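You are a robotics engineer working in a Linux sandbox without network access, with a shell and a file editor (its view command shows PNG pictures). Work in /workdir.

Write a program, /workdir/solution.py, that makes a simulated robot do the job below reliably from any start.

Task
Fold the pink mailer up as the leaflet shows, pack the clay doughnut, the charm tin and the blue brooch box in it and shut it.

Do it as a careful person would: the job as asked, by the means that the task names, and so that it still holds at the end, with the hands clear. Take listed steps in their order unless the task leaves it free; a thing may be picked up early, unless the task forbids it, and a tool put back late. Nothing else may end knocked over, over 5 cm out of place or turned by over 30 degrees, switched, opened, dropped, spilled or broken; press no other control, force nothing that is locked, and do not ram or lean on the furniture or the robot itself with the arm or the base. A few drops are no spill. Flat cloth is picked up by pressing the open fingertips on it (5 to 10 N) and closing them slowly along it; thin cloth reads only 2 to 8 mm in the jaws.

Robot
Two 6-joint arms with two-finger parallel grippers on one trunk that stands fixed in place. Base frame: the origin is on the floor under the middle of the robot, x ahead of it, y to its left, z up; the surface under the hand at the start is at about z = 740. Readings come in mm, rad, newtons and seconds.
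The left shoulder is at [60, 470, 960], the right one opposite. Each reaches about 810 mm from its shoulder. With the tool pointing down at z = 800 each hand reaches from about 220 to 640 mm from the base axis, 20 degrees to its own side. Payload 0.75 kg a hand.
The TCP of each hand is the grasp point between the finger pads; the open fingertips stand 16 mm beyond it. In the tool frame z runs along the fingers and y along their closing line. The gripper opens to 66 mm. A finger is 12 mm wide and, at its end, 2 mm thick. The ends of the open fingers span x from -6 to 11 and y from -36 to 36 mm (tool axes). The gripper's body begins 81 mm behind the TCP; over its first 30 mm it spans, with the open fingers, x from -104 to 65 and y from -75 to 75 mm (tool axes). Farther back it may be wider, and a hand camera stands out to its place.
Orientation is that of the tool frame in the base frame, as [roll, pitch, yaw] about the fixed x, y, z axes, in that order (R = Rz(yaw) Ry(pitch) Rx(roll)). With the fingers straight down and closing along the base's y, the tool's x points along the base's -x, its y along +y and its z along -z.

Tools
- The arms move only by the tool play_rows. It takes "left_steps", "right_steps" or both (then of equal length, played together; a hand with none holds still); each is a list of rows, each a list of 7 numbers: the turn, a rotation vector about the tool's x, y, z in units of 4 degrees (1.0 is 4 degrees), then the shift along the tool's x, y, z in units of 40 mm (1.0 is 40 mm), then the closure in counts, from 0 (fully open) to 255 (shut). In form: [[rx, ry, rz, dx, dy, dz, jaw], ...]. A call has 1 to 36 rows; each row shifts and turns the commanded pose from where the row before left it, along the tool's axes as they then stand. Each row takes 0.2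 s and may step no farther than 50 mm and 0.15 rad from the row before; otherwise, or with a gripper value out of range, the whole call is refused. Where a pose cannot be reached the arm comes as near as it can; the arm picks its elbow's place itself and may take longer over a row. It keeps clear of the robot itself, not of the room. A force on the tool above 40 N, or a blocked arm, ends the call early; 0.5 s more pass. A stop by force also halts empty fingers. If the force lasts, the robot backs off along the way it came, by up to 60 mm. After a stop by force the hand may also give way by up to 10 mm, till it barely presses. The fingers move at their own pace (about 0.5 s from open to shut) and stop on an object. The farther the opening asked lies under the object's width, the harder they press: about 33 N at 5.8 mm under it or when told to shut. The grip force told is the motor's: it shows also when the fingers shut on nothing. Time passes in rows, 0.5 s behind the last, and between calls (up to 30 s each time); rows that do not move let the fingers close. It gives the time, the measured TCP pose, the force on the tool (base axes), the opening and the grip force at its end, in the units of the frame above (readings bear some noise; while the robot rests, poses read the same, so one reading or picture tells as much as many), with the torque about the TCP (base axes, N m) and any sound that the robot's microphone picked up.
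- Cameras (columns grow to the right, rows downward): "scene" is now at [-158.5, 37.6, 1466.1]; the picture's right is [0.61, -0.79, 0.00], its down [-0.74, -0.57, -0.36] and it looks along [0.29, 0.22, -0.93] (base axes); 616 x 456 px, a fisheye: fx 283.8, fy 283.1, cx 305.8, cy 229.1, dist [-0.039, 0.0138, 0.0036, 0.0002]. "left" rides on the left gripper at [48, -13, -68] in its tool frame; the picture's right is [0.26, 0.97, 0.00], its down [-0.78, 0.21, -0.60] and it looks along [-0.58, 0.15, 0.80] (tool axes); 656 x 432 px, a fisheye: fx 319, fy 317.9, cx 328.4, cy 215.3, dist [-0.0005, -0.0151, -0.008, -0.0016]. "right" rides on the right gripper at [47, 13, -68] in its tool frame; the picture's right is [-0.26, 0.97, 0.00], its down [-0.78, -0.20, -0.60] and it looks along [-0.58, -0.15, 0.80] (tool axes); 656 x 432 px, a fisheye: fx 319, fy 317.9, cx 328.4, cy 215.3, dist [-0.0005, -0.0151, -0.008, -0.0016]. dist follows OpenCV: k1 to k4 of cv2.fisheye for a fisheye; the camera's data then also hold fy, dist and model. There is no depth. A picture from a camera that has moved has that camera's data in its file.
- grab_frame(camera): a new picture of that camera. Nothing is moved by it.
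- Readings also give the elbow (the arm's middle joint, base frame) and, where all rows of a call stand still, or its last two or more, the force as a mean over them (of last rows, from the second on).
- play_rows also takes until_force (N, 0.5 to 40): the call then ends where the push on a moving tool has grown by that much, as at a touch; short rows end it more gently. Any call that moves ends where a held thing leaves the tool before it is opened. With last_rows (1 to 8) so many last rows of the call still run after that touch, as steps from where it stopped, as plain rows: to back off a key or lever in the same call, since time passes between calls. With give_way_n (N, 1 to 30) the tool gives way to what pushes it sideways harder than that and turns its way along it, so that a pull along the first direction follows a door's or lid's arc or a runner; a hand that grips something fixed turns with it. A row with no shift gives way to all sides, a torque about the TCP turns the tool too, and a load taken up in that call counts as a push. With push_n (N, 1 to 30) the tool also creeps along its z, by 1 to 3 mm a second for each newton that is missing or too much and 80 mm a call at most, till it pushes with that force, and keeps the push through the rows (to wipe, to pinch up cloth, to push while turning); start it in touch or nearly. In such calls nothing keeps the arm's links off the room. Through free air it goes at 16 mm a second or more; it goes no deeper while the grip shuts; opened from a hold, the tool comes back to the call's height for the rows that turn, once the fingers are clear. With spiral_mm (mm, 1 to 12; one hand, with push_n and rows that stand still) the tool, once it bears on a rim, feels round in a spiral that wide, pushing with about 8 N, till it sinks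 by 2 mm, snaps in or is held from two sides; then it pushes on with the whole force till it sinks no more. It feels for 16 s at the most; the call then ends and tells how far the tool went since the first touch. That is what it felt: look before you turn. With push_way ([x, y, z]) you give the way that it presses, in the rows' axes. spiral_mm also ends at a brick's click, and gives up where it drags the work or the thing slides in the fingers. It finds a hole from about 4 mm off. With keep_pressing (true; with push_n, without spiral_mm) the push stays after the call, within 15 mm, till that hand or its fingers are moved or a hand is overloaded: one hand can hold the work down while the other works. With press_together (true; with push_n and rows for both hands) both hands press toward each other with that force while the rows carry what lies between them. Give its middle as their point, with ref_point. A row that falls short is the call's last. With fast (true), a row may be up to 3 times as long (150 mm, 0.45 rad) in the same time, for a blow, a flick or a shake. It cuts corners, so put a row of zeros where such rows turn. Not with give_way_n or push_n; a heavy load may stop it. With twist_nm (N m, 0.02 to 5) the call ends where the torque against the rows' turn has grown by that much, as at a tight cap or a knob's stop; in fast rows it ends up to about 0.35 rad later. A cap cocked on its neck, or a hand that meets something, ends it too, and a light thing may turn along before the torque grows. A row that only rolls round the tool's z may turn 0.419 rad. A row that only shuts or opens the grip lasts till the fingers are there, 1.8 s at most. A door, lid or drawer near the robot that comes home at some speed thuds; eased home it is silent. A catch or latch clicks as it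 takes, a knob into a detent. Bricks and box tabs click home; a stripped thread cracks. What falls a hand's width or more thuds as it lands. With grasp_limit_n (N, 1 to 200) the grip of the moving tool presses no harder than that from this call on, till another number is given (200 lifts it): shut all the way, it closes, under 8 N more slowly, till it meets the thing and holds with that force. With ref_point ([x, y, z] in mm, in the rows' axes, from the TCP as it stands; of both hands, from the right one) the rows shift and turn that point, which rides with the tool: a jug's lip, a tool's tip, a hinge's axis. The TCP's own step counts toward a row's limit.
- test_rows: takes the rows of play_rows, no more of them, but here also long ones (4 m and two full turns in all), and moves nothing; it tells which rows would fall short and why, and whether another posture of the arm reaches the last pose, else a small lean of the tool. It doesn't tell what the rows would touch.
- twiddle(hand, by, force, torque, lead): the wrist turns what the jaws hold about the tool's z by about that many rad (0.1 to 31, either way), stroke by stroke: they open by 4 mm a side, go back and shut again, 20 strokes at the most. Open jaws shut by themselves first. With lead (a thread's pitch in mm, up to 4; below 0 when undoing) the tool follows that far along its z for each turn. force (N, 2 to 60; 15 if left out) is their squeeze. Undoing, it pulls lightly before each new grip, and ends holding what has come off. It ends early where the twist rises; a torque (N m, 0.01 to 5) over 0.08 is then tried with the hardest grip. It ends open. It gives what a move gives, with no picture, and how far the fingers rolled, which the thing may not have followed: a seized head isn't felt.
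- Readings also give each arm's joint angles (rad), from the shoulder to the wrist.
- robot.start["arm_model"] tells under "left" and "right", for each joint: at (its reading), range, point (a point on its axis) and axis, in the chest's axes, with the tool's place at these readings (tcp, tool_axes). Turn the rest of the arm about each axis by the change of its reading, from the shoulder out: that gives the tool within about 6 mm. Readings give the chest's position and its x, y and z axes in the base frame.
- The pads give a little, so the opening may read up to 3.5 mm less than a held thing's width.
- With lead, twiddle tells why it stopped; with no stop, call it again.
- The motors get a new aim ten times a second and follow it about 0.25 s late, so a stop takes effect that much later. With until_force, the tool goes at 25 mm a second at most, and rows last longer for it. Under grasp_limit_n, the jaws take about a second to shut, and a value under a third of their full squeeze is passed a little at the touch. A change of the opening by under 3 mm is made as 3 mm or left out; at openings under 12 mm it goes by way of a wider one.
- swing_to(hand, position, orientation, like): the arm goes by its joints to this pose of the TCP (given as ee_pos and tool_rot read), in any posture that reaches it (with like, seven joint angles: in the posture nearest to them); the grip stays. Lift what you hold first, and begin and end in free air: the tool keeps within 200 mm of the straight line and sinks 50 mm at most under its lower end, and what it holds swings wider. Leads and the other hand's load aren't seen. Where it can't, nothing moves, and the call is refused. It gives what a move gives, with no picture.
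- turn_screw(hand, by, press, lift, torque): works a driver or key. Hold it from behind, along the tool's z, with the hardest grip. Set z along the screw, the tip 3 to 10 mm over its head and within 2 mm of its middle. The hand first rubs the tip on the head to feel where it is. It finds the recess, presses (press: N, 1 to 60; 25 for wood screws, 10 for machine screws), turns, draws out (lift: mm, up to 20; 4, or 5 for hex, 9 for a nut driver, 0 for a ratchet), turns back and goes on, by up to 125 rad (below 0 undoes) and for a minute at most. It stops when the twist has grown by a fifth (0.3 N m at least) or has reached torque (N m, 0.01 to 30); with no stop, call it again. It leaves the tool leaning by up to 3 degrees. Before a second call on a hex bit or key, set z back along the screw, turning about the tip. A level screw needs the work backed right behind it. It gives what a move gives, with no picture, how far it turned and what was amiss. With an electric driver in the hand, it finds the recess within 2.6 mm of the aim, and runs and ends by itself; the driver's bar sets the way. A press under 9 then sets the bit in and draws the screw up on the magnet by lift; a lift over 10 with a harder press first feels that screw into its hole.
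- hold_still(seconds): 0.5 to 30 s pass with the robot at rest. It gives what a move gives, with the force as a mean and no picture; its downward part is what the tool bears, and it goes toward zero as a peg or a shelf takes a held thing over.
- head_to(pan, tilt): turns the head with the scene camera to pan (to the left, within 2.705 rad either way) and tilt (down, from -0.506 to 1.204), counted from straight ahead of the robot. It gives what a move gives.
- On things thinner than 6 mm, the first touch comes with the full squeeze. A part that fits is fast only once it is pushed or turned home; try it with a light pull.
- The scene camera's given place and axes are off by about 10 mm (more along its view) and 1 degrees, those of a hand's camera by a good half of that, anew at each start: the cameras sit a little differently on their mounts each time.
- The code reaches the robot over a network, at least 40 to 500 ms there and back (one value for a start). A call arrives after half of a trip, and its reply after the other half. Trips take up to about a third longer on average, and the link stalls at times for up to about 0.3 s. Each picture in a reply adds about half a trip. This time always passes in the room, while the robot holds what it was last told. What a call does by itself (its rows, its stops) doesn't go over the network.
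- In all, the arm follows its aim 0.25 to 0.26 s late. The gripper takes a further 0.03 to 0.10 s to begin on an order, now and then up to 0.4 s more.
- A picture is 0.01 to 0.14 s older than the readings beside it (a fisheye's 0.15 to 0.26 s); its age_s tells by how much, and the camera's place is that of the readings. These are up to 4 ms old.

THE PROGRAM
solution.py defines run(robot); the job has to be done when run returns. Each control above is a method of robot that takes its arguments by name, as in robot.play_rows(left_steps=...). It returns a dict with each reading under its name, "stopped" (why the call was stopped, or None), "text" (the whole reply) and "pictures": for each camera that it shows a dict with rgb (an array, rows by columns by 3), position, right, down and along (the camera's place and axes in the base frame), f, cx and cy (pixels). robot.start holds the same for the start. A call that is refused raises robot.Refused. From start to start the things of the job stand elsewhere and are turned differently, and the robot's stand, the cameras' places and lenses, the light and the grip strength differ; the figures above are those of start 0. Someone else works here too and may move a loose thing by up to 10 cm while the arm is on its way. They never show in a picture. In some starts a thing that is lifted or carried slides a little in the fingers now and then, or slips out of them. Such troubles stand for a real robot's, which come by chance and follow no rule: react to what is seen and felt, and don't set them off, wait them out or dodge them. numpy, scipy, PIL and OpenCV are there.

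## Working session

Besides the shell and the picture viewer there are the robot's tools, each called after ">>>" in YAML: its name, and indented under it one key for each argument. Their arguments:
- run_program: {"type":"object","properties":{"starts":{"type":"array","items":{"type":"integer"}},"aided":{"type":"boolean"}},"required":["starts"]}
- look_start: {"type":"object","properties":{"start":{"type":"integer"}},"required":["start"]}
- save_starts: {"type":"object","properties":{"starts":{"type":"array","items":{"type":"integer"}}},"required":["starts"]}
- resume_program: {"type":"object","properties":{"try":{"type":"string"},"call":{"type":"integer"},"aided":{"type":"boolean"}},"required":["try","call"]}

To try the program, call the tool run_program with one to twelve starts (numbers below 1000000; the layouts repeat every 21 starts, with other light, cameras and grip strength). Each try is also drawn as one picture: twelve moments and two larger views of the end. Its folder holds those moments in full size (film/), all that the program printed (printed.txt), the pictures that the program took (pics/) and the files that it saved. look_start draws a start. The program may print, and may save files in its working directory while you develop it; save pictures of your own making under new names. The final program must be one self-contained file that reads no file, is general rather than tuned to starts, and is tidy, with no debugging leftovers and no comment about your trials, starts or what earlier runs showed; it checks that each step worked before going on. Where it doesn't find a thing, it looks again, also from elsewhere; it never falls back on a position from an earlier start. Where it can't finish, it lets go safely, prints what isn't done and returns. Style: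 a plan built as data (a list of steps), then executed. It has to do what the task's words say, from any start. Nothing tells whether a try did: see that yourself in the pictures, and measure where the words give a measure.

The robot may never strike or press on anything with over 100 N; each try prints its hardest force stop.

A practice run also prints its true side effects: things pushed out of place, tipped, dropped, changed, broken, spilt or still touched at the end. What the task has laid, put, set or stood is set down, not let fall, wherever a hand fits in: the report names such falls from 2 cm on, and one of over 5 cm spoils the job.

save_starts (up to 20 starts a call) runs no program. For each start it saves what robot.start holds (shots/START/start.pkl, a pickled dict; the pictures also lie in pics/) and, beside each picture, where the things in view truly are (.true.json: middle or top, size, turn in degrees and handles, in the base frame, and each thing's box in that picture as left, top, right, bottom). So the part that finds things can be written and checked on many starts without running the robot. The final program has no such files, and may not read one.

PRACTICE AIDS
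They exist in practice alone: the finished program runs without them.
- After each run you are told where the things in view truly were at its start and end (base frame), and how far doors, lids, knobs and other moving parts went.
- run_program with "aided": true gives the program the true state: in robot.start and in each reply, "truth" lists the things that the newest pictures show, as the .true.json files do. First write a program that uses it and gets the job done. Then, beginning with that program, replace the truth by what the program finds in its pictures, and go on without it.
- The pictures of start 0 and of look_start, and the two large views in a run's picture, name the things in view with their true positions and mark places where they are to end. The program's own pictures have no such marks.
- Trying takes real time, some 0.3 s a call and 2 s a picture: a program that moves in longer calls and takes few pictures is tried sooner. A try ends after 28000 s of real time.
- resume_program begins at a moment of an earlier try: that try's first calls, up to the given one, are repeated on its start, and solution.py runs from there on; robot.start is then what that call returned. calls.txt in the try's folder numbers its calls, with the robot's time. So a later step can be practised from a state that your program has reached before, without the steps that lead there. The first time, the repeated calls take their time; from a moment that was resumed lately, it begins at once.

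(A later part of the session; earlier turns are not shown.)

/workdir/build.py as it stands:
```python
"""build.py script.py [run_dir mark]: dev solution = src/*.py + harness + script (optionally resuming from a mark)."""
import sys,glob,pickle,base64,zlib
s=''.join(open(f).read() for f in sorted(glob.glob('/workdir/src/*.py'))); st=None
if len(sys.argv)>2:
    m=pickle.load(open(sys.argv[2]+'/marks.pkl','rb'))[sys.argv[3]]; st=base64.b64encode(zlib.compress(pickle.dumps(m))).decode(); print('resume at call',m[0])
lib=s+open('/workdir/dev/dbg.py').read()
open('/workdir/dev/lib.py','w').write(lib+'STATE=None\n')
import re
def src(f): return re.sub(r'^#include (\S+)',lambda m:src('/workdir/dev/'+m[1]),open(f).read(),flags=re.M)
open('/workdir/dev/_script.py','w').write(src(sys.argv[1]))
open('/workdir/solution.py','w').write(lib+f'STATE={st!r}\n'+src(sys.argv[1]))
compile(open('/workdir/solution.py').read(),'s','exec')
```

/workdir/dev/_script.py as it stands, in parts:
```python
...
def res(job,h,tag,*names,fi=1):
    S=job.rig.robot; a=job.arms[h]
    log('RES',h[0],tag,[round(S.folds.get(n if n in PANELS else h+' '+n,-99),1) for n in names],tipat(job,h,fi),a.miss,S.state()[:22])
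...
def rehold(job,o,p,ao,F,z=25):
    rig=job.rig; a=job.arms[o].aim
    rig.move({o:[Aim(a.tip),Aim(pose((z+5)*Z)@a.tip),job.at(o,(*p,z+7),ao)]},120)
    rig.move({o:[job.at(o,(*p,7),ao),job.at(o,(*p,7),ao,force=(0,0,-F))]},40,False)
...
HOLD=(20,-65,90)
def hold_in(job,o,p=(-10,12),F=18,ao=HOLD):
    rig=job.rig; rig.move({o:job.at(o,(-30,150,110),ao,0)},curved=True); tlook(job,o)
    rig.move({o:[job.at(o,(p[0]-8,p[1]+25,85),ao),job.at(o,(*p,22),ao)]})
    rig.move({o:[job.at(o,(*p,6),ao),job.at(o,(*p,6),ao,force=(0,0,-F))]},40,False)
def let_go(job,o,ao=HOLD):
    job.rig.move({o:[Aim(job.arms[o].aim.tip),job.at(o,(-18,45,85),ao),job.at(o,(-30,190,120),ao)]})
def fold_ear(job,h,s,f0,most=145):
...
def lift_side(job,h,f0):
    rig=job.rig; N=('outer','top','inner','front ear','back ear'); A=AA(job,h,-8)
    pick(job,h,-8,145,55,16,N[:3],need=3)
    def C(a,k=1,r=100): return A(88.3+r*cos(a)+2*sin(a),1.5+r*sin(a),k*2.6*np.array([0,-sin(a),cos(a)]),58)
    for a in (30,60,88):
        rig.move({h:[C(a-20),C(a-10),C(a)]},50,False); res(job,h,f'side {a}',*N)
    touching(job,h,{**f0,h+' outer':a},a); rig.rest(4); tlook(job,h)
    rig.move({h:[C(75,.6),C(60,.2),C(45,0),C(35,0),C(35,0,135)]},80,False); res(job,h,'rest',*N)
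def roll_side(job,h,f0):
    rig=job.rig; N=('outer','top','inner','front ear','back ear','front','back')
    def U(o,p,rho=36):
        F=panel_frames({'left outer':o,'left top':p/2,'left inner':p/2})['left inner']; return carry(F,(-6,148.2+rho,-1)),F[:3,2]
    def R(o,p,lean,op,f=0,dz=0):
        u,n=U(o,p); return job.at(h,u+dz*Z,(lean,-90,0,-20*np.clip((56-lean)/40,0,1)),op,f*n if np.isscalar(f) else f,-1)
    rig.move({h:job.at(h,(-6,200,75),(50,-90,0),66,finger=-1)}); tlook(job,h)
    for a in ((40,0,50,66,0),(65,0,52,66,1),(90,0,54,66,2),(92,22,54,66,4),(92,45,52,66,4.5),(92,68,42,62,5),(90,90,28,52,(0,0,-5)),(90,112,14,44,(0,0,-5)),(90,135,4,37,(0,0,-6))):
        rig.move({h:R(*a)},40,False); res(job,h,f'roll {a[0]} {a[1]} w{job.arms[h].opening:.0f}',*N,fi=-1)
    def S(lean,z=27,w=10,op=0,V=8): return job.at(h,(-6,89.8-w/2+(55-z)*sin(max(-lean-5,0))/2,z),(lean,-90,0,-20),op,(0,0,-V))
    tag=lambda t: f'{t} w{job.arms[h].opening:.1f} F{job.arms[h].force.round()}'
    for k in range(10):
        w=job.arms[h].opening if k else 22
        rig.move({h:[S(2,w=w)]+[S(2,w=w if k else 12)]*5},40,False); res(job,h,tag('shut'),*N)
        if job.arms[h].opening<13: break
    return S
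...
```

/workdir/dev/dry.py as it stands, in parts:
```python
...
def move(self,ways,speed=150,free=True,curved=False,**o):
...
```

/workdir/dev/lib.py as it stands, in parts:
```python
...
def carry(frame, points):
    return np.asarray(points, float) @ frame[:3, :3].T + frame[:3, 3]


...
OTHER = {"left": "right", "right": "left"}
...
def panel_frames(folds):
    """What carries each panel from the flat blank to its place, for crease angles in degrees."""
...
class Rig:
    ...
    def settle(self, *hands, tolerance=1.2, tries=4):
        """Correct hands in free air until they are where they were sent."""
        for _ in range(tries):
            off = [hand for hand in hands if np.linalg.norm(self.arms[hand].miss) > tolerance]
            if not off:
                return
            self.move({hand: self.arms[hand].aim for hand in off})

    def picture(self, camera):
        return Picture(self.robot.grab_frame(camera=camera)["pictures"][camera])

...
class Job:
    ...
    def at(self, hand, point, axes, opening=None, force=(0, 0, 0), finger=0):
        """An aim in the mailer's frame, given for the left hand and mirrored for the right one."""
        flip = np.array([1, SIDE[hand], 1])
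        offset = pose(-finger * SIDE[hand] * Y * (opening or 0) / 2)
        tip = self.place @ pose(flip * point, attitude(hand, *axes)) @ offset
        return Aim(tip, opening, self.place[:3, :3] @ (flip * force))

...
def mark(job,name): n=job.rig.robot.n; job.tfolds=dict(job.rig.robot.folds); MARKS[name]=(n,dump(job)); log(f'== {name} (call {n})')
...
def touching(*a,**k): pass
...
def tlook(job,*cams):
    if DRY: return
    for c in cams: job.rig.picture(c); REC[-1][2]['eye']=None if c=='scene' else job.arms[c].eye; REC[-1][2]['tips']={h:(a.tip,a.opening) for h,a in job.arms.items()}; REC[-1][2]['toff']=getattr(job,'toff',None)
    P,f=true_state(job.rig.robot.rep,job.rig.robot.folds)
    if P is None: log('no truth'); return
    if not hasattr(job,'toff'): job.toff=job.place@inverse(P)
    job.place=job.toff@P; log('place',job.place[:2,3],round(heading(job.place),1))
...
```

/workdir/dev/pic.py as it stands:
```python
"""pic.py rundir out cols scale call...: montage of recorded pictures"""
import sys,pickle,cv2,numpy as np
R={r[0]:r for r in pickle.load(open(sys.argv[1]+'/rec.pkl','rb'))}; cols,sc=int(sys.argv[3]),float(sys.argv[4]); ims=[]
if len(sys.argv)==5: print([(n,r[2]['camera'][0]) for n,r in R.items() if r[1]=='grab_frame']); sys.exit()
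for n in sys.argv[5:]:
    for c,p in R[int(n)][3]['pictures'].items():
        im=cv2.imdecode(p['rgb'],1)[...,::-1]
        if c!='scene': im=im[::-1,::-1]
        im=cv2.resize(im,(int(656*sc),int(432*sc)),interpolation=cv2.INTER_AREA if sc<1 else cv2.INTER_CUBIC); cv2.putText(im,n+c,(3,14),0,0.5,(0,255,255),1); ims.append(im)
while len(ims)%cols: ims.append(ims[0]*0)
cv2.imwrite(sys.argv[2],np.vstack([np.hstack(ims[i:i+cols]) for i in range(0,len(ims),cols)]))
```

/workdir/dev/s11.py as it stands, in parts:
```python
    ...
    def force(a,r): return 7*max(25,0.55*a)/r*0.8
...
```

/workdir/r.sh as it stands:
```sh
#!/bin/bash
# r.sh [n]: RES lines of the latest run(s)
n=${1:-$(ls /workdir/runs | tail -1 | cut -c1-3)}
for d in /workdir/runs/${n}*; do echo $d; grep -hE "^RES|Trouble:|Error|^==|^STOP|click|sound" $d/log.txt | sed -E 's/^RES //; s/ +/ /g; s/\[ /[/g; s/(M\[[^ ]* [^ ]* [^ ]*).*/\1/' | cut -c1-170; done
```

>>> resume_program:
  try: "034_start13"
  call: 210
  aided: true

```text
start 13: the program ran to its end; ended at 413 s after 16 calls; force stops 1, the hardest at 56 N; side effects: mailer is still touched; mailer left inner is still touched; picture: runs/037_start13/film.png
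truly, at the start (base frame, mm): pink mailer middle [334.0, 77.0, 741.0], turned -100.0 degrees; clay doughnut middle [431.0, -231.0, 749.0], turned 68.0 degrees; pink mailer inside top [338.0, 76.0, 743.0], turned -100.0 degrees; charm tin middle [610.0, -134.0, 750.0], turned -156.0 degrees; blue brooch box middle [458.0, 366.0, 750.0], turned 113.0 degrees; pink mailer left outer wall middle [354.0, 190.0, 741.0], turned to -0.0 degrees (shut 90.0, open 0.0); pink mailer left front ear middle [272.0, 198.0, 741.0], turned to -0.0 degrees (shut 90.0, open 0.0); pink mailer right inner wall middle [305.0, -95.0, 741.0], turned to 0.0 degrees (shut 90.0, open 0.0); pink mailer right wall top middle [310.0, -66.0, 741.0], turned to 0.0 degrees (shut 90.0, open 0.0); pink mailer left wall top middle [359.0, 219.0, 741.0], turned to 0.0 degrees (shut 90.0, open 0.0); pink mailer right outer wall middle [315.0, -37.0, 741.0], turned to -0.0 degrees (shut 90.0, open 0.0); pink mailer right back ear middle [396.0, -45.0, 741.0], turned to 0.0 degrees (shut 90.0, open 0.0); pink mailer front wall middle [253.0, 91.0, 741.0], turned to 0.0 degrees (shut 90.0, open 0.0); pink mailer left inner wall middle [364.0, 248.0, 741.0], turned to 0.0 degrees (shut 90.0, open 0.0); pink mailer left back ear middle [433.0, 171.0, 741.0], turned to 0.0 degrees (shut 90.0, open 0.0); pink mailer back wall middle [416.0, 63.0, 741.0], turned to -0.0 degrees (shut 90.0, open 0.0)
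truly, at the end (base frame, mm): pink mailer middle [384.0, -9.0, 741.0], turned -91.0 degrees; clay doughnut middle [431.0, -231.0, 749.0], turned 68.0 degrees; pink mailer inside top [388.0, -9.0, 743.0], turned -91.0 degrees; blue brooch box middle [458.0, 366.0, 750.0], turned 113.0 degrees; pink mailer left wall top middle [385.0, 69.0, 794.0], turned to 90.1 degrees (shut 90.0, open 0.0); pink mailer left inner wall middle [385.0, 41.0, 785.0], turned to 10.7 degrees (shut 90.0, open 0.0); pink mailer left outer wall middle [385.0, 76.0, 768.0], turned to 97.3 degrees (shut 90.0, open 0.0); pink mailer right outer wall middle [381.0, -124.0, 742.0], turned to 0.4 degrees (shut 90.0, open 0.0); pink mailer left front ear middle [326.0, 54.0, 768.0], turned to 158.7 degrees (shut 90.0, open 0.0); pink mailer right front ear middle [314.0, -117.0, 764.0], turned to -0.9 degrees (shut 90.0, open 0.0); pink mailer front wall middle [316.0, -7.0, 765.0], turned to 65.3 degrees (shut 90.0, open 0.0); pink mailer left back ear middle [444.0, 52.0, 768.0], turned to 157.9 degrees (shut 90.0, open 0.0); pink mailer right wall top middle [380.0, -154.0, 742.0], turned to 0.6 degrees (shut 90.0, open 0.0); pink mailer right back ear middle [449.0, -120.0, 764.0], turned to -0.7 degrees (shut 90.0, open 0.0); pink mailer back wall middle [452.0, -10.0, 766.0], turned to 64.2 degrees (shut 90.0, open 0.0); pink mailer right inner wall middle [380.0, -183.0, 743.0], turned to 0.3 degrees (shut 90.0, open 0.0)
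truly, parts that move: pink mailer left outer wall turns from 90 (shut) to 0 (open) degrees: -0 at the start, -0 to 105.4 on the way, 97.3 at the end; pink mailer left front ear turns from 90 (shut) to 0 (open) degrees: -0 at the start, -0 to 158.7 on the way, 158.7 at the end; pink mailer right inner wall turns from 90 (shut) to 0 (open) degrees: 0 at the start, 0 to 0.3 on the way, 0.3 at the end; pink mailer right wall top turns from 90 (shut) to 0 (open) degrees: 0 at the start, 0 to 0.6 on the way, 0.6 at the end; pink mailer left wall top turns from 90 (shut) to 0 (open) degrees: 0 at the start, 0 to 90.1 on the way, 90.1 at the end; pink mailer right outer wall turns from 90 (shut) to 0 (open) degrees: -0 at the start, -0 to 0.4 on the way, 0.4 at the end; pink mailer right back ear turns from 90 (shut) to 0 (open) degrees: 0 at the start, -0.7 to 0 on the way, -0.7 at the end; pink mailer front wall turns from 90 (shut) to 0 (open) degrees: 0 at the start, 0 to 82.3 on the way, 65.3 at the end
```

```bash
cd /workdir; ./r.sh
```

```text
/workdir/runs/037_start13
l roll 90 -5 w54.1 F[-4. 5. 4.] [91.1, 68.2, 30.3, 95.3, 88.1, 81.6, 78.3] [-7. 101.5 47.3] [-4.2 2.3 -4.1] M[383, -8, 741]a-1
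l roll 90 -5 w54.1 F[-2. 6. 3.] [91.1, 69.0, 28.0, 95.2, 88.1, 81.6, 78.5] [-11.1 100.7 62.5] [-3.2 1. -4.9] M[383, -8, 741]a-1
l roll 90 -5 w33.0 F[-4. 8. 5.] [91.0, 70.2, 25.5, 94.6, 88.1, 81.7, 78.7] [-10.6 80.3 61.5] [-3.4 1.5 -3.9] M[383, -8, 741]a-1
l roll 90 -12 w33.0 F[2. -4. 9.] [91.1, 70.5, 20.1, 95.1, 88.1, 81.7, 78.8] [-8.9 79.8 60.9] [-3.1 0.8 0.7] M[383, -8, 741]a-1
l roll 90 -20 w33.0 F[-4. 7. 28.] [91.1, 71.8, 19.2, 95.1, 88.1, 81.7, 78.9] [-7.4 79.3 60.6] [-1.7 0.2 1.4] M[383, -8, 741]a-1
l roll 90 -28 w32.6 F[-4. 6. 33.] [91.0, 73.3, 18.1, 95.1, 88.1, 81.9, 79.2] [-6.9 79.4 60.3] [-1.2 0.3 2. ] M[383, -8, 741]a-1
l +4 w32.6 F[-2. 2. 35.] [91.1, 76.3, 15.0, 95.9, 88.1, 82.2, 80.0] [-6.7 79.1 59.7] [-1. 0. 1.4] M[383, -8, 741]a-1
== pressed (call 221)
l roll 90 w33.0 F[-2. 7. 2.] [90.8, 74.7, 20.4, 94.8, 88.1, 82.1, 80.2] [-8.5 79.6 61.3] [-1.3 0.7 -4.1] M[383, -8, 741]a-1
l roll 90 w54.1 F[4. -9. -1.] [81.8, 77.8, 24.4, 90.8, 88.1, 82.0, 80.3] [-11.4 99.1 63.8] [-3.4 -0.6 -3.6] M[383, -8, 741]a-1
l roll 112 w46.6 F[-5. 1. 20.] [92.9, 70.8, 13.0, 110.9, 88.1, 81.7, 80.4] [-10.3 83. 59.6] [-5.9 -9.8 18.6] M[383, -8, 741]a-1
l roll 135 w37.1 F[-11. 5. 37.] [105.4, 73.8, 9.1, 150.9, 88.1, 70.1, 69.5] [-10.2 70.7 57.3] [-5.9 -20. 30. ] M[383, -8, 741]a-1
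STOP 226 a move was stopped: stopped in row 1 (left hand): the force on the tool passed its limit at 56 N (the readings are from after the stop); the commanded pose is no
<run_path>.Trouble: a move was stopped: stopped in row 1 (left hand): the force on the tool passed its limit at 56 N (the readings are from after the stop); the commanded
== end (call 226)
```

```bash
cd /workdir
cat > dev/h5.py <<'E'
#include h4.py
def span_ears(job,o,f,F=10):
    rig=job.rig; ax=(55,-90,-90); N=('front','back','front ear','back ear')
    A=lambda z,op,F=0,y=71: job.at(o,(0,y,z),ax,op,(0,0,-F))
    rig.move({o:A(110,44,y=130)},curved=True); tlook(job,o); rig.move({o:A(68,44)}); rig.settle(o,tolerance=2); touching(job,o,f,'over'); res(job,o,'over',*N,fi=0)
    for a in ((52,44,4),(48,34,6),(44,24,8),(40,14,F)):
        rig.move({o:[A(*a),A(*a)]},30,False); res(job,o,f'span {a} w{job.arms[o].opening:.0f}',*N,fi=0)
    touching(job,o,{**f,'front':90,'back':90},'span'); tlook(job,o)
def roll2(job,h,f0):
    rig=job.rig; N=('outer','top','inner','front ear','back ear','front','back')
    tag=lambda t: f'{t} w{job.arms[h].opening:.1f} F{job.arms[h].force.round()}'
    def U(o,p,rho):
        F=panel_frames({'left outer':o,'left top':p*.55,'left inner':p*.45})['left inner']; return carry(F,(-6,148.2+rho,-1)),F[:3,2]
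    def R(o,p,rho,lean,op,f=0,V=0):
        u,n=U(o,p,rho); return job.at(h,u,(lean,-90,0,-20*np.clip((56-lean)/40,0,1)),op,f*n-V*Z,-1)
    rig.move({h:job.at(h,(-6,200,85),(50,-90,0),66,finger=-1)}); tlook(job,h)
    for a in ((40,0,44,50,66,0),(65,0,42,52,66,1),(90,0,39,54,66,2,1),(92,22,36,54,66,4,2),(92,45,36,52,66,4,1),(92,68,36,42,62,5),(90,90,36,28,54,0,5),(90,112,36,14,48,0,5),(90,135,36,4,40,0,6)):
        rig.move({h:R(*a)},40,False); res(job,h,tag(f'roll {a[0]} {a[1]}'),*N,fi=-1)
    def S(lean,z=27,w=10,op=0,V=8): return job.at(h,(-6,89.8-w/2,z),(lean,-90,0,-20),op,(0,0,-V))
    for k in range(5):
        w=job.arms[h].opening if k else 22
        rig.move({h:[S(2,w=w)]+[S(2,w=w if k else 12)]*5},40,False); res(job,h,tag('shut'),*N)
        if job.arms[h].opening<13: break
    return S
E
cat > dev/s21.py <<'E'
#include h5.py
def script(job):
    rig=job.rig; f={'front':78,'back':78}
    for h in ('right','left'):
        o=OTHER[h]; hold_in(job,o)
        for s in (1,-1):
            fold_ear(job,h,s,f,142); f[f"{h} {'back' if s>0 else 'front'} ear"]=88
        if h=='right': rig.move({h:job.at(h,(-20,200,120),(40,-80,0))}); let_go(job,o); mark(job,'rears')
    rehold(job,o,(-10,45),HOLD,18); lift_side(job,h,f); f['left outer']=45; let_go(job,o); mark(job,'lifted')
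    span_ears(job,o,f); mark(job,'span')
    S=roll2(job,h,f); mark(job,'pinched')
    rig.move({h:[S(2,op=22,V=0)]*5},40,False); res(job,h,'open','outer','top','inner')
E
python3 build.py dev/s21.py runs/029_start13 walls; python3 dev/dry.py dev/_script.py runs/029_start13 walls
```

```text
resume at call 158
   by r 
   142.0 r Rbe/tip+:1 Rbe/tip-:1
   by r 
   142.0 r Rfe/tip+:1 Rfe/tip-:1
   by l 
   142.0 l Lbe/tip+:1 Lbe/tip-:1
   by l 
   142.0 l Lfe/tip+:1 Lfe/tip-:1
   88 l Li/tip+:1
   over r 
   span r Rfe/tip+:-3 Rbe/tip-:-3
```

>>> resume_program:
  try: "029_start13"
  call: 158
  aided: true

```text
start 13: the program ran to its end; ended at 469 s after 94 calls; force stops 0; side effects: mailer left inner is still touched; mailer right front ear is still touched; mailer right back ear is still touched; picture: runs/038_start13/film.png
truly, at the start (base frame, mm): pink mailer middle [334.0, 77.0, 741.0], turned -100.0 degrees; clay doughnut middle [431.0, -231.0, 749.0], turned 68.0 degrees; pink mailer inside top [338.0, 76.0, 743.0], turned -100.0 degrees; charm tin middle [610.0, -134.0, 750.0], turned -156.0 degrees; blue brooch box middle [458.0, 366.0, 750.0], turned 113.0 degrees; pink mailer left outer wall middle [354.0, 190.0, 741.0], turned to -0.0 degrees (shut 90.0, open 0.0); pink mailer left front ear middle [272.0, 198.0, 741.0], turned to -0.0 degrees (shut 90.0, open 0.0); pink mailer right inner wall middle [305.0, -95.0, 741.0], turned to 0.0 degrees (shut 90.0, open 0.0); pink mailer right wall top middle [310.0, -66.0, 741.0], turned to 0.0 degrees (shut 90.0, open 0.0); pink mailer left wall top middle [359.0, 219.0, 741.0], turned to 0.0 degrees (shut 90.0, open 0.0); pink mailer right outer wall middle [315.0,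 -37.0, 741.0], turned to -0.0 degrees (shut 90.0, open 0.0); pink mailer right back ear middle [396.0, -45.0, 741.0], turned to 0.0 degrees (shut 90.0, open 0.0); pink mailer front wall middle [253.0, 91.0, 741.0], turned to 0.0 degrees (shut 90.0, open 0.0); pink mailer left inner wall middle [364.0, 248.0, 741.0], turned to 0.0 degrees (shut 90.0, open 0.0); pink mailer left back ear middle [433.0, 171.0, 741.0], turned to 0.0 degrees (shut 90.0, open 0.0); pink mailer back wall middle [416.0, 63.0, 741.0], turned to -0.0 degrees (shut 90.0, open 0.0)
truly, at the end (base frame, mm): pink mailer middle [380.0, -6.0, 742.0], turned -87.0 degrees; clay doughnut middle [439.0, -244.0, 749.0], turned 69.0 degrees; pink mailer inside top [384.0, -5.0, 743.0], turned -87.0 degrees; charm tin middle [610.0, -134.0, 750.0], turned -156.0 degrees; blue brooch box middle [458.0, 366.0, 750.0], turned 113.0 degrees; pink mailer left wall top middle [376.0, 80.0, 795.0], turned to 87.9 degrees (shut 90.0, open 0.0); pink mailer left inner wall middle [376.0, 68.0, 771.0], turned to 74.2 degrees (shut 90.0, open 0.0); pink mailer left outer wall middle [376.0, 83.0, 769.0], turned to 88.6 degrees (shut 90.0, open 0.0); pink mailer left front ear middle [343.0, 78.0, 769.0], turned to 89.3 degrees (shut 90.0, open 0.0); pink mailer right front ear middle [350.0, -101.0, 768.0], turned to 70.1 degrees (shut 90.0, open 0.0); pink mailer right back ear middle [418.0, -93.0, 768.0], turned to 80.0 degrees (shut 90.0, open 0.0); pink mailer right outer wall middle [386.0, -121.0, 742.0], turned to 0.8 degrees (shut 90.0, open 0.0); pink mailer right wall top middle [387.0, -150.0, 742.0], turned to 0.6 degrees (shut 90.0, open 0.0); pink mailer right lid wing middle [447.0, -99.0, 850.0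], turned to 1.2 degrees (shut 90.0, open 0.0); pink mailer front wall middle [322.0, -9.0, 768.0], turned to 86.6 degrees (shut 90.0, open 0.0); pink mailer left lid wing middle [438.0, 93.0, 851.0], turned to 0.0 degrees (shut 90.0, open 0.0)
truly, parts that move: pink mailer left outer wall turns from 90 (shut) to 0 (open) degrees: -0 at the start, -0 to 90.5 on the way, 88.6 at the end; pink mailer left front ear turns from 90 (shut) to 0 (open) degrees: -0 at the start, -0 to 153.3 on the way, 89.3 at the end; pink mailer right inner wall turns from 90 (shut) to 0 (open) degrees: 0 at the start, 0 to 0.3 on the way, 0.3 at the end; pink mailer right wall top turns from 90 (shut) to 0 (open) degrees: 0 at the start, 0 to 0.6 on the way, 0.6 at the end; pink mailer left wall top turns from 90 (shut) to 0 (open) degrees: 0 at the start, 0 to 97.2 on the way, 87.9 at the end; pink mailer right outer wall turns from 90 (shut) to 0 (open) degrees: -0 at the start, -0 to 1.7 on the way, 0.8 at the end; pink mailer right back ear turns from 90 (shut) to 0 (open) degrees: 0 at the start, -0.7 to 140 on the way, 80 at the end; pink mailer front wall turns from 90 (shut) to 0 (open) degrees: 0 at the start, 0 to 87.4 on the way, 86.6 at the end
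```

```bash
cd /workdir; ./r.sh
```

```text
/workdir/runs/038_start13
r ear 47 [93.2, 47.6] [35.2 112.4 35.4] [-3.6 3. -0.6] M[379, -4, 741]a2
r ear 95 [80.4, 93.1] [17.9 85.1 27.7] [-5.4 3. -3.3] M[379, -4, 741]a2
r ear 142 [74.7, 138.2] [32.1 61.2 20.1] [0.5 -2.2 -3.9] M[379, -4, 741]a2
r +6 [74.7, 140.0] [32.9 60.9 20. ] [1.3 -1.7 -4. ] M[379, -4, 741]a2
r back [74.7, 89.6] [21.6 88.3 14.8] [1.1 2. 0.8] M[379, -4, 741]a2
r rest [74.7, 82.0] [20.5 148.6 70.5] [0.4 1.4 0.5] M[379, -4, 741]a2
r ear 47 [87.4, 40.5] [-38.5 117.2 33.7] [0.3 -1.6 -2.3] M[379, -4, 741]a2
r ear 95 [81.1, 94.3] [-27. 86.6 27.6] [-3.9 1.7 -3.3] M[379, -4, 741]a2
r ear 142 [74.9, 156.3] [-38.3 55.7 20.6] [-6.7 3.2 -3.4] M[379, -4, 741]a2
r +6 [74.9, 155.8] [-37.6 54.6 20.7] [-6. 4.2 -3.3] M[379, -4, 741]a2
r back [74.9, 91.9] [-21.1 90.1 13.6] [-0.6 0. -0.4] M[379, -4, 741]a2
r rest [74.9, 91.8] [-18.9 149.8 69.4] [1.1 0.3 -0.6] M[379, -4, 741]a2
== rears (call 184)
l ear 47 [92.4, 48.1] [32.5 113.5 34.3] [-6.1 -2.2 -1.7] M[379, -5, 741]a2
l ear 95 [81.3, 90.1] [19.7 86.8 28.8] [-3.5 -1.7 -2.2] M[379, -5, 741]a2
l ear 142 [73.6, 138.5] [34. 62.3 21. ] [2.1 3.4 -3. ] M[378, -5, 741]a2
l +6 [73.5, 140.2] [35. 62. 21.] [3. 2.7 -3. ] M[378, -5, 741]a2
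l back [73.5, 84.6] [20.1 90.4 14.8] [-0.4 0.2 0.8] M[378, -5, 741]a2
l rest [73.5, 82.0] [19.8 148.8 70.9] [-0.1 -1.2 0.9] M[378, -5, 741]a2
l ear 47 [83.4, 42.1] [-37.7 118.4 34.9] [0.9 2.9 -1.1] M[378, -5, 741]a2
l ear 95 [82.9, 88.2] [-27.6 87.8 28.5] [-4.4 -0.8 -2.4] M[378, -5, 741]a2
l ear 142 [74.5, 153.3] [-38.5 57.2 21.2] [-6.7 -2.1 -2.8] M[378, -5, 741]a2
l +6 [74.5, 153.3] [-38.3 56.4 21.1] [-6.4 -2.8 -2.9] M[378, -5, 741]a2
l back [74.5, 90.5] [-21.5 90.1 14.5] [-1. -0.1 0.5] M[378, -5, 741]a2
l rest [74.5, 90.4] [-19.9 149.7 68.3] [0.1 -0.3 -1.7] M[378, -5, 741]a2
l top16 y0 198.4 z0 2.4 [3.8, 4.0, 3.6] [-8.8 197. 14.8] [-0.8 0.9 -2.5] M[378, -6, 741]a2
l out [1.0, 1.3, 1.4] [-7.4 207.2 7.1] [0.7 -0.2 0.2] M[378, -6, 741]a2
l in [1.3, 1.3, 1.4] [-9.1 196.2 2.4] [-1. -1.3 -0.1] M[378, -7, 741]a2
l UP [6.1, 3.4, 3.0] [-9.6 186.4 12.4] [-1.7 -1.1 1. ] M[378, -7, 741]a2
l side 30 [26.2, 7.9, 6.7, 90.4, 82.0] [-9.7 171.8 53.8] [-1.6 -3.9 2.5] M[378, -7, 741]a2
l side 60 [56.3, 7.8, 6.7, 90.4, 82.0] [-10.3 134.8 90.5] [-2.4 -5. 2.6] M[378, -7, 741]a2
l side 88 [83.8, 7.8, 6.7, 90.4, 82.0] [-11.8 88.7 103.1] [-3.7 -5. 1.8] M[378, -7, 741]a2
l rest [45.9, 1.4, 1.4, 90.4, 87.7] [-8.1 200.6 77.5] [-0. 0.5 -1.5] M[378, -7, 741]a2
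== lifted (call 227)
r over [74.4, 73.5, 73.8, 81.9] [0.7 69.7 67.1] [0.6 1.3 -0.9] M[378, -7, 741]a2
r span (52, 44, 4) w44 [74.4, 74.9, 73.9, 85.1] [1.1 67.9 51.2] [1. 3.1 -0.8] M[378, -7, 742]a2
r span (48, 34, 6) w32 [75.3, 78.3, 74.6, 83.9] [0.8 68.2 48.1] [0.7 2.8 0.1] M[379, -7, 741]a2
r span (44, 24, 8) w22 [79.1, 81.4, 74.6, 83.6] [0.7 68.3 45. ] [0.7 2.7 1. ] M[379, -7, 741]a2
r span (40, 14, 10) w10 [85.0, 85.8, 73.8, 83.0] [1.2 68.7 41. ] [1.1 2.4 1. ] M[379, -7, 741]a2
== span (call 235)
l roll 40 0 w66.0 F[-2. 3. 3.] [45.0, 1.4, 1.4, 90.4, 82.0, 85.1, 85.9] [-5.5 169.6 66.6] [0.3 0.1 0.2] M[379, -7, 741]a2
l roll 65 0 w66.0 F[-1. 2. -5.] [65.3, 1.7, 1.4, 90.4, 85.9, 85.1, 85.9] [-7.2 132.4 94.7] [-1.2 -1.3 1.9] M[379, -7, 742]a2
l roll 90 0 w66.0 F[-2. 4. 2.] [88.6, 3.7, 2.9, 90.4, 89.3, 85.1, 85.9] [-8.7 88.8 99. ] [-2.4 -2. -1.4] M[379, -7, 742]a2
l roll 92 22 w66.0 F[-2. 6. 4.] [90.5, 17.3, 12.6, 90.4, 90.1, 85.1, 85.9] [-11.5 70. 91.7] [-5.4 -2.6 -3.3] M[379, -7, 742]a2
l roll 92 45 w66.0 F[-3. 5. 4.] [90.5, 38.9, 12.8, 90.4, 90.1, 85.1, 85.9] [-11.6 57.7 82.7] [-5.5 -1. -4.1] M[379, -7, 741]a2
l roll 92 68 w61.9 F[-1. 2. -2.] [90.5, 59.3, 12.6, 90.4, 90.1, 85.1, 85.9] [-10.3 49. 71.6] [-4.2 -0.2 -2.8] M[379, -7, 741]a2
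l roll 90 90 w54.1 F[0. 0. 1.] [87.9, 82.3, 11.3, 90.4, 89.2, 85.2, 85.9] [-9.7 50. 58.5] [-4.2 2.9 -2.9] M[379, -7, 741]a2
l roll 90 112 w48.3 F[-3. 5. 5.] [89.0, 96.2, 22.0, 92.1, 89.4, 85.5, 85.9] [-8.7 50.5 42.3] [-2.9 2.6 -4. ] M[379, -7, 741]a2
l roll 90 135 w40.5 F[-3. 5. 3.] [88.3, 97.2, 43.3, 89.7, 89.3, 85.6, 86.2] [-8.7 57.1 29.4] [-3. 2.7 -3.1] M[379, -7, 741]a2
l shut w17.7 F[5. -11. -0.] [88.8, 91.2, 71.3, 89.4, 89.4, 86.0, 86.4] [-9. 80.9 27.7] [-2.9 -3. 0.7] M[380, -6, 741]a3
l shut w17.7 F[-4. 5. 11.] [88.8, 91.0, 71.6, 89.4, 89.4, 86.0, 86.4] [-9. 80.8 27.6] [-3. -0.3 0.6] M[380, -6, 741]a3
l shut w17.7 F[-3. 4. 12.] [88.8, 90.9, 71.7, 89.4, 89.4, 86.1, 86.5] [-9. 80.7 27.6] [-3. -0.3 0.6] M[380, -6, 741]a3
l shut w17.7 F[-4. 5. 12.] [88.8, 90.8, 71.8, 89.4, 89.4, 86.1, 86.5] [-9. 80.7 27.6] [-3. -0.3 0.6] M[380, -6, 741]a3
l shut w17.7 F[-3. 4. 12.] [88.8, 90.8, 71.9, 89.4, 89.4, 86.2, 86.6] [-8.9 80.7 27.6] [-2.9 -0.3 0.6] M[380, -6, 741]a3
== pinched (call 251)
l open [88.6, 87.9, 74.2] [-9.5 93.9 28.3] [-3.5 -2.1 1.8] M[380, -6, 742]a3
== end (call 252)
```

```bash
cd /workdir
cat > dev/s22.py <<'E'
#include h5.py
def script(job):
    rig=job.rig; h='left'; N=('outer','top','inner','front','back')
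    tag=lambda t: f'{t} w{job.arms[h].opening:.1f} F{job.arms[h].force.round()}'
    def S(lean,z=27,w=10,op=0,V=0): return job.at(h,(-3,89.8-w/2,z),(lean,-90,0,-20),op,(0,0,-V))
    rig.move({h:[S(2,27,28,34)]*3},40,False); res(job,h,tag('open'),*N)
    rig.move({h:[S(0,13,30,36)]},40,False); res(job,h,tag('down'),*N)
    for w,V in ((22,0),(14,0),(10,-2),(10,-4)):
        rig.move({h:[S(0,13,w,0,V)]*4},40,False); res(job,h,tag('shut'),*N)
    rig.picture('right'); mark(job,'pinched')
    rig.move({h:[S(0,13,14,24)]*5},40,False); res(job,h,tag('open'),*N)
    rig.move({h:[S(0,13,24,40)]*5},40,False); res(job,h,tag('open'),*N); rig.picture('right')
E
python3 build.py dev/s22.py runs/038_start13 pinched; python3 dev/dry.py dev/_script.py runs/038_start13 pinched
```

```text
resume at call 251
```

>>> resume_program:
  try: "038_start13"
  call: 251
  aided: true

```text
start 13: the program ran to its end; ended at 479 s after 10 calls; force stops 0; side effects: mailer left inner is still touched; mailer right front ear is still touched; mailer right back ear is still touched; picture: runs/039_start13/film.png
truly, at the start (base frame, mm): pink mailer middle [334.0, 77.0, 741.0], turned -100.0 degrees; clay doughnut middle [431.0, -231.0, 749.0], turned 68.0 degrees; pink mailer inside top [338.0, 76.0, 743.0], turned -100.0 degrees; charm tin middle [610.0, -134.0, 750.0], turned -156.0 degrees; blue brooch box middle [458.0, 366.0, 750.0], turned 113.0 degrees; pink mailer left outer wall middle [354.0, 190.0, 741.0], turned to -0.0 degrees (shut 90.0, open 0.0); pink mailer left front ear middle [272.0, 198.0, 741.0], turned to -0.0 degrees (shut 90.0, open 0.0); pink mailer right inner wall middle [305.0, -95.0, 741.0], turned to 0.0 degrees (shut 90.0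, open 0.0); pink mailer right wall top middle [310.0, -66.0, 741.0], turned to 0.0 degrees (shut 90.0, open 0.0); pink mailer left wall top middle [359.0, 219.0, 741.0], turned to 0.0 degrees (shut 90.0, open 0.0); pink mailer right outer wall middle [315.0, -37.0, 741.0], turned to -0.0 degrees (shut 90.0, open 0.0); pink mailer right back ear middle [396.0, -45.0, 741.0], turned to 0.0 degrees (shut 90.0, open 0.0); pink mailer front wall middle [253.0, 91.0, 741.0], turned to 0.0 degrees (shut 90.0, open 0.0); pink mailer left inner wall middle [364.0, 248.0, 741.0], turned to 0.0 degrees (shut 90.0, open 0.0); pink mailer left back ear middle [433.0, 171.0, 741.0], turned to 0.0 degrees (shut 90.0, open 0.0); pink mailer back wall middle [416.0, 63.0, 741.0], turned to -0.0 degrees (shut 90.0, open 0.0)
truly, at the end (base frame, mm): pink mailer middle [382.0, -8.0, 741.0], turned -87.0 degrees; clay doughnut middle [439.0, -244.0, 749.0], turned 69.0 degrees; pink mailer inside top [386.0, -8.0, 743.0], turned -87.0 degrees; charm tin middle [610.0, -134.0, 750.0], turned -156.0 degrees; blue brooch box middle [458.0, 366.0, 750.0], turned 113.0 degrees; pink mailer left inner wall middle [379.0, 64.0, 774.0], turned to 84.1 degrees (shut 90.0, open 0.0); pink mailer left outer wall middle [378.0, 81.0, 768.0], turned to 87.5 degrees (shut 90.0, open 0.0); pink mailer left front ear middle [345.0, 75.0, 768.0], turned to 89.2 degrees (shut 90.0, open 0.0); pink mailer left wall top middle [378.0, 79.0, 796.0], turned to 69.8 degrees (shut 90.0, open 0.0); pink mailer right front ear middle [352.0, -103.0, 768.0], turned to 70.8 degrees (shut 90.0, open 0.0); pink mailer right back ear middle [420.0, -95.0, 768.0], turned to 80.9 degrees (shut 90.0, open 0.0);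 pink mailer left back ear middle [411.0, 79.0, 768.0], turned to 89.2 degrees (shut 90.0, open 0.0); pink mailer right outer wall middle [388.0, -123.0, 742.0], turned to 1.0 degrees (shut 90.0, open 0.0); pink mailer right wall top middle [389.0, -153.0, 743.0], turned to 0.6 degrees (shut 90.0, open 0.0); pink mailer right lid wing middle [449.0, -101.0, 850.0], turned to 1.2 degrees (shut 90.0, open 0.0); pink mailer front wall middle [324.0, -11.0, 768.0], turned to 86.7 degrees (shut 90.0, open 0.0)
truly, parts that move: pink mailer left outer wall turns from 90 (shut) to 0 (open) degrees: -0 at the start, -0 to 90.5 on the way, 87.5 at the end; pink mailer left front ear turns from 90 (shut) to 0 (open) degrees: -0 at the start, -0 to 153.3 on the way, 89.2 at the end; pink mailer right inner wall turns from 90 (shut) to 0 (open) degrees: 0 at the start, 0 to 0.3 on the way, 0.3 at the end; pink mailer right wall top turns from 90 (shut) to 0 (open) degrees: 0 at the start, 0 to 0.6 on the way, 0.6 at the end; pink mailer left wall top turns from 90 (shut) to 0 (open) degrees: 0 at the start, 0 to 97.2 on the way, 69.8 at the end; pink mailer right outer wall turns from 90 (shut) to 0 (open) degrees: -0 at the start, -0 to 1.7 on the way, 1 at the end; pink mailer right back ear turns from 90 (shut) to 0 (open) degrees: 0 at the start, -0.7 to 140 on the way, 80.9 at the end; pink mailer front wall turns from 90 (shut) to 0 (open) degrees: 0 at the start, 0 to 87.4 on the way, 86.7 at the end
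```

```bash
cd /workdir; ./r.sh
```

```text
/workdir/runs/039_start13
l open w33.7 F[-3. 5. 3.] [87.3, 84.0, 59.9, 86.5, 86.6] [-6.1 91.8 28. ] [-3.2 -1.2 1.5] M[380, -6, 741]a3
l down w37.1 F[-3. 5. 1.] [87.9, 86.6, 63.3, 86.5, 86.9] [-3.5 91.3 15.4] [-0.4 -1.5 2.5] M[380, -6, 741]a3
l shut w8.2 F[5. -6. 0.] [90.0, 70.1, 110.0, 86.5, 86.8] [1.6 82.1 15.2] [4.4 3.4 2.2] M[384, -9, 741]a2
l shut w8.2 F[6. -9. 0.] [90.0, 70.0, 110.1, 86.5, 86.8] [-0.6 82.7 15.2] [2.4 -0. 2.2] M[382, -9, 742]a2
l shut w8.2 F[5. -9. -0.] [90.0, 69.7, 110.4, 86.5, 86.8] [-1.3 83.1 15.8] [1.8 -1.6 2.8] M[382, -8, 742]a3
l shut w8.2 F[4. -6. -0.] [90.0, 69.7, 110.4, 86.5, 86.9] [-1.1 83.2 16.1] [1.9 -1.5 3.1] M[382, -8, 742]a3
== pinched (call 258)
l open w24.5 F[-3. 5. 2.] [88.9, 71.0, 97.3, 86.6, 87.0] [-2.1 93.3 14.6] [1.1 -1.5 1.6] M[382, -8, 741]a3
l open w40.5 F[-3. 5. 2.] [87.5, 69.8, 84.2, 86.7, 87.0] [-2.8 97. 14.2] [0.2 -0.7 1.2] M[382, -8, 741]a3
== end (call 261)
```

```bash
cd /workdir; python3 dev/pic.py runs/039_start13 /tmp/o.png 2 1.0; python3 dev/pic.py runs/039_start13 /tmp/o.png 2 1.0 258 261; grep -n "^25[3-9]" runs/039_start13/log.txt | cut -c1-300
```

```text
[(258, 'r'), (261, 'r')]
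3:253 t470 L[-3.5 73.3 15.5] miss[-0.4 -1.5  2.5] F[-3  5  1] w37.1 M[380, -6, 741]a3 front=86 back=87 Lfe=89 Lbe=89 Lo=88 Lt=87 Li=63 Rfe=71 Rbe=81 Rw=1 Ro=1 
5:254 t471 L[ 1.6 82.1 15.2] miss[4.4 3.4 2.2] F[ 5 -6  0] w8.2 M[384, -9, 741]a2 front=86 back=87 Lfe=90 Lbe=90 Lo=90 Lt=70 Li=110 Rfe=72 Rbe=83 Rw=1 Ro=1 
7:255 t473 L[-0.6 82.7 15.2] miss[ 2.4 -0.   2.2] F[ 6 -9  0] w8.2 M[382, -9, 742]a2 front=86 back=87 Lfe=90 Lbe=90 Lo=90 Lt=70 Li=110 Rfe=72 Rbe=82 Rw=1 Ro=1 
9:256 t474 L[-1.3 83.1 15.8] miss[ 1.8 -1.6  2.8] F[ 5 -9  0] w8.2 M[382, -8, 742]a3 front=86 back=87 Lfe=90 Lbe=90 Lo=90 Lt=70 Li=110 Rfe=71 Rbe=82 Rw=1 Ro=1 
11:257 t476 L[-1.1 83.2 16.1] miss[ 1.9 -1.5  3.1] F[ 4 -6  0] w8.2 M[382, -8, 742]a3 front=86 back=87 Lfe=90 Lbe=90 Lo=90 Lt=70 Li=110 Rfe=71 Rbe=81 Rw=1 Ro=1 
14:259 t477 L[-2.  81.3 14.6] miss[ 1.1 -1.5  1.6] F[-3  5  2] w24.5 M[382, -8, 741]a3 front=87 back=87 Lfe=89 Lbe=89 Lo=89 Lt=71 Li=97 Rfe=71 Rbe=81 Rw=1 Ro=1 
```

View /tmp/o.png

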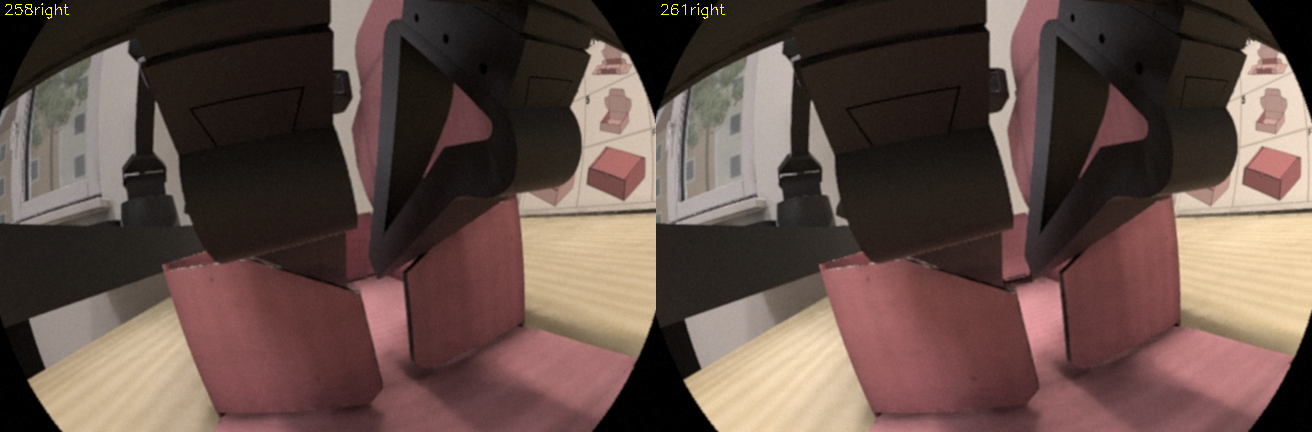

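```bash
cd /workdir
cat > dev/s22.py <<'E'
#include h5.py
def script(job):
    rig=job.rig; h='left'; N=('outer','top','inner','front','back')
    tag=lambda t: f'{t} w{job.arms[h].opening:.1f} F{job.arms[h].force.round()}'
    def S(lean,z=27,w=10,op=0,V=0): return job.at(h,(-3,88.8-w/2,z),(lean,-90,0,-20),op,(0,0,-V))
    for g,V in ((12,0),(7,0),(7,6),(7,14),(7,22),(4,14),(4,0)):
        rig.move({h:[S(0,14,10,0,V)]*6},40,False,grasp_limit_n=g); res(job,h,tag(f'g{g} V{V}'),*N)
    mark(job,'pinched')
    for op in (13,17,21,30):
        rig.move({h:[S(0,13,op-2,op)]*5},40,False,grasp_limit_n=200); res(job,h,tag('open'),*N)
E
python3 build.py dev/s22.py runs/039_start13 pinched
```

```text
resume at call 258
```

>>> resume_program:
  try: "039_start13"
  call: 258
  aided: true

```text
start 13: the program ran to its end; ended at 495 s after 11 calls; force stops 0; side effects: mailer left side is still touched; mailer right front ear is still touched; mailer right back ear is still touched; picture: runs/040_start13/film.png
truly, at the start (base frame, mm): pink mailer middle [334.0, 77.0, 741.0], turned -100.0 degrees; clay doughnut middle [431.0, -231.0, 749.0], turned 68.0 degrees; pink mailer inside top [338.0, 76.0, 743.0], turned -100.0 degrees; charm tin middle [610.0, -134.0, 750.0], turned -156.0 degrees; blue brooch box middle [458.0, 366.0, 750.0], turned 113.0 degrees; pink mailer left outer wall middle [354.0, 190.0, 741.0], turned to -0.0 degrees (shut 90.0, open 0.0); pink mailer left front ear middle [272.0, 198.0, 741.0], turned to -0.0 degrees (shut 90.0, open 0.0); pink mailer right inner wall middle [305.0, -95.0, 741.0], turned to 0.0 degrees (shut 90.0, open 0.0); pink mailer right wall top middle [310.0, -66.0, 741.0], turned to 0.0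 degrees (shut 90.0, open 0.0); pink mailer left wall top middle [359.0, 219.0, 741.0], turned to 0.0 degrees (shut 90.0, open 0.0); pink mailer right outer wall middle [315.0, -37.0, 741.0], turned to -0.0 degrees (shut 90.0, open 0.0); pink mailer right back ear middle [396.0, -45.0, 741.0], turned to 0.0 degrees (shut 90.0, open 0.0); pink mailer front wall middle [253.0, 91.0, 741.0], turned to 0.0 degrees (shut 90.0, open 0.0); pink mailer left inner wall middle [364.0, 248.0, 741.0], turned to 0.0 degrees (shut 90.0, open 0.0); pink mailer left back ear middle [433.0, 171.0, 741.0], turned to 0.0 degrees (shut 90.0, open 0.0); pink mailer back wall middle [416.0, 63.0, 741.0], turned to -0.0 degrees (shut 90.0, open 0.0)
truly, at the end (base frame, mm): pink mailer middle [381.0, -6.0, 743.0], turned -86.0 degrees; clay doughnut middle [439.0, -244.0, 749.0], turned 69.0 degrees; pink mailer inside top [385.0, -6.0, 744.0], turned -86.0 degrees; charm tin middle [610.0, -134.0, 750.0], turned -156.0 degrees; blue brooch box middle [458.0, 366.0, 750.0], turned 113.0 degrees; pink mailer left inner wall middle [376.0, 75.0, 773.0], turned to 101.3 degrees (shut 90.0, open 0.0); pink mailer left outer wall middle [375.0, 82.0, 771.0], turned to 89.6 degrees (shut 90.0, open 0.0); pink mailer left front ear middle [343.0, 77.0, 770.0], turned to 89.5 degrees (shut 90.0, open 0.0); pink mailer left wall top middle [376.0, 78.0, 798.0], turned to 77.8 degrees (shut 90.0, open 0.0); pink mailer left back ear middle [408.0, 81.0, 770.0], turned to 89.5 degrees (shut 90.0, open 0.0); pink mailer right front ear middle [352.0, -103.0, 768.0], turned to 67.2 degrees (shut 90.0, open 0.0); pink mailer right back ear middle [420.0, -94.0, 768.0], turned to 76.9 degrees (shut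 90.0, open 0.0); pink mailer right outer wall middle [389.0, -121.0, 742.0], turned to 1.0 degrees (shut 90.0, open 0.0); pink mailer right wall top middle [390.0, -150.0, 742.0], turned to 0.6 degrees (shut 90.0, open 0.0); pink mailer right lid wing middle [448.0, -100.0, 850.0], turned to 1.2 degrees (shut 90.0, open 0.0); pink mailer front wall middle [324.0, -10.0, 769.0], turned to 87.4 degrees (shut 90.0, open 0.0)
truly, parts that move: pink mailer left outer wall turns from 90 (shut) to 0 (open) degrees: -0 at the start, -0 to 90 on the way, 89.6 at the end; pink mailer left front ear turns from 90 (shut) to 0 (open) degrees: -0 at the start, -0 to 89.6 on the way, 89.5 at the end; pink mailer right inner wall turns from 90 (shut) to 0 (open) degrees: 0 at the start, 0 to 0.3 on the way, 0.3 at the end; pink mailer right wall top turns from 90 (shut) to 0 (open) degrees: 0 at the start, 0 to 0.6 on the way, 0.6 at the end; pink mailer left wall top turns from 90 (shut) to 0 (open) degrees: 0 at the start, 0 to 90.8 on the way, 77.8 at the end; pink mailer right outer wall turns from 90 (shut) to 0 (open) degrees: -0 at the start, -0 to 1.7 on the way, 1 at the end; pink mailer right back ear turns from 90 (shut) to 0 (open) degrees: 0 at the start, 0 to 83 on the way, 76.9 at the end; pink mailer front wall turns from 90 (shut) to 0 (open) degrees: 0 at the start, 0 to 87.4 on the way, 87.4 at the end
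```

```bash
cd /workdir; ./r.sh
```

```text
/workdir/runs/040_start13
l g12 V0 w8.5 F[-0. 2. -3.] [90.0, 69.6, 110.4, 86.5, 87.0] [-0.9 83. 18.5] [2.1 -0.7 4.5] M[382, -8, 743]a3t1
l g7 V0 w8.8 F[-1. 2. -3.] [90.0, 69.6, 110.4, 86.5, 87.0] [-0.7 83. 18.8] [2.3 -0.7 4.8] M[383, -8, 743]a3t1
l g7 V6 w8.8 F[3. -7. -0.] [90.0, 69.8, 110.3, 86.5, 87.0] [-0.9 83.2 18. ] [2.1 -0.5 4. ] M[382, -8, 743]a3t1
l g7 V14 w8.8 F[-0. 1. 3.] [89.9, 70.5, 109.5, 86.8, 87.0] [-4.8 84.7 15.2] [-1.8 0.8 1.2] M[380, -7, 741]a4
l g7 V22 w8.8 F[1. -2. 9.] [89.7, 77.4, 102.9, 87.1, 87.0] [-4.9 84.9 14.3] [-2. 1. 0.3] M[380, -7, 741]a4
l g4 V14 w8.8 F[3. -6. 2.] [89.7, 78.0, 102.3, 87.2, 87.0] [-4.9 85. 14. ] [-2. 1.1 0. ] M[380, -7, 741]a4
l g4 V0 w8.8 F[1. -3. -4.] [89.7, 78.0, 102.3, 87.2, 87.0] [-4.3 85. 15. ] [-1.3 1.2 1. ] M[381, -6, 742]a4
== pinched (call 265)
l open w12.9 F[-2. 3. 3.] [89.6, 77.8, 101.3, 87.3, 87.0] [-3.2 91.3 13. ] [-0.2 1.5 0. ] M[381, -6, 742]a4
l open w17.0 F[-2. 5. 1.] [89.6, 77.8, 101.3, 87.3, 87.0] [-3.6 90.8 13.3] [-0.6 1. 0.3] M[381, -6, 742]a4t1
l open w21.1 F[-2. 6. 2.] [89.6, 77.8, 101.3, 87.4, 87.0] [-2.6 90.8 13.5] [0.5 1. 0.5] M[381, -6, 743]a4t1
l open w30.3 F[-3. 5. 2.] [89.6, 77.8, 101.3, 87.4, 87.9] [-2.4 90. 14. ] [0.6 0.2 1.1] M[381, -6, 743]a4t1
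== end (call 269)
```

```bash
cd /workdir
grep -v "^RES" runs/040_start13/log.txt | cut -c150-400 | head -20
cat > dev/s22.py <<'E'
#include h5.py
def script(job):
    rig=job.rig; h='left'; o='right'; N=('outer','top','inner','front','back')
    tag=lambda t: f'{t} w{job.arms[h].opening:.1f} F{job.arms[h].force.round()}'
    ax=(0,-90,0,-20)
    rig.move({h:[job.at(h,(-3,80,14),ax,30),job.at(h,(-15,84,75),ax,30)]},60); res(job,h,tag('out'),*N)
    ax=(30,-90,-90,-10)
    rig.move({h:job.at(h,(0,83,75),ax,0)}); rig.move({h:job.at(h,(0,81,66),ax,0)}); rig.settle(h)
    for V in (5,12,20,28):
        rig.move({h:[job.at(h,(0,81,58),ax,0,(0,0,-V))]*3},40,False); res(job,h,tag(f'V{V}'),*N)
    rig.move({h:job.at(h,(0,81,80),ax,0)},60); res(job,h,tag('off'),*N)
    rig.move({o:[job.at(o,(0,71,68),(55,-90,-90),30),job.at(o,(0,150,110),(55,-90,-90),66)]},60); res(job,h,tag('free'),*N,'right front ear','right back ear')
    tlook(job,'right','scene'); mark(job,'left')
E
python3 build.py dev/s22.py runs/040_start13 end
```

```text
=1 
=1 
=1 








 


resume at call 269
```

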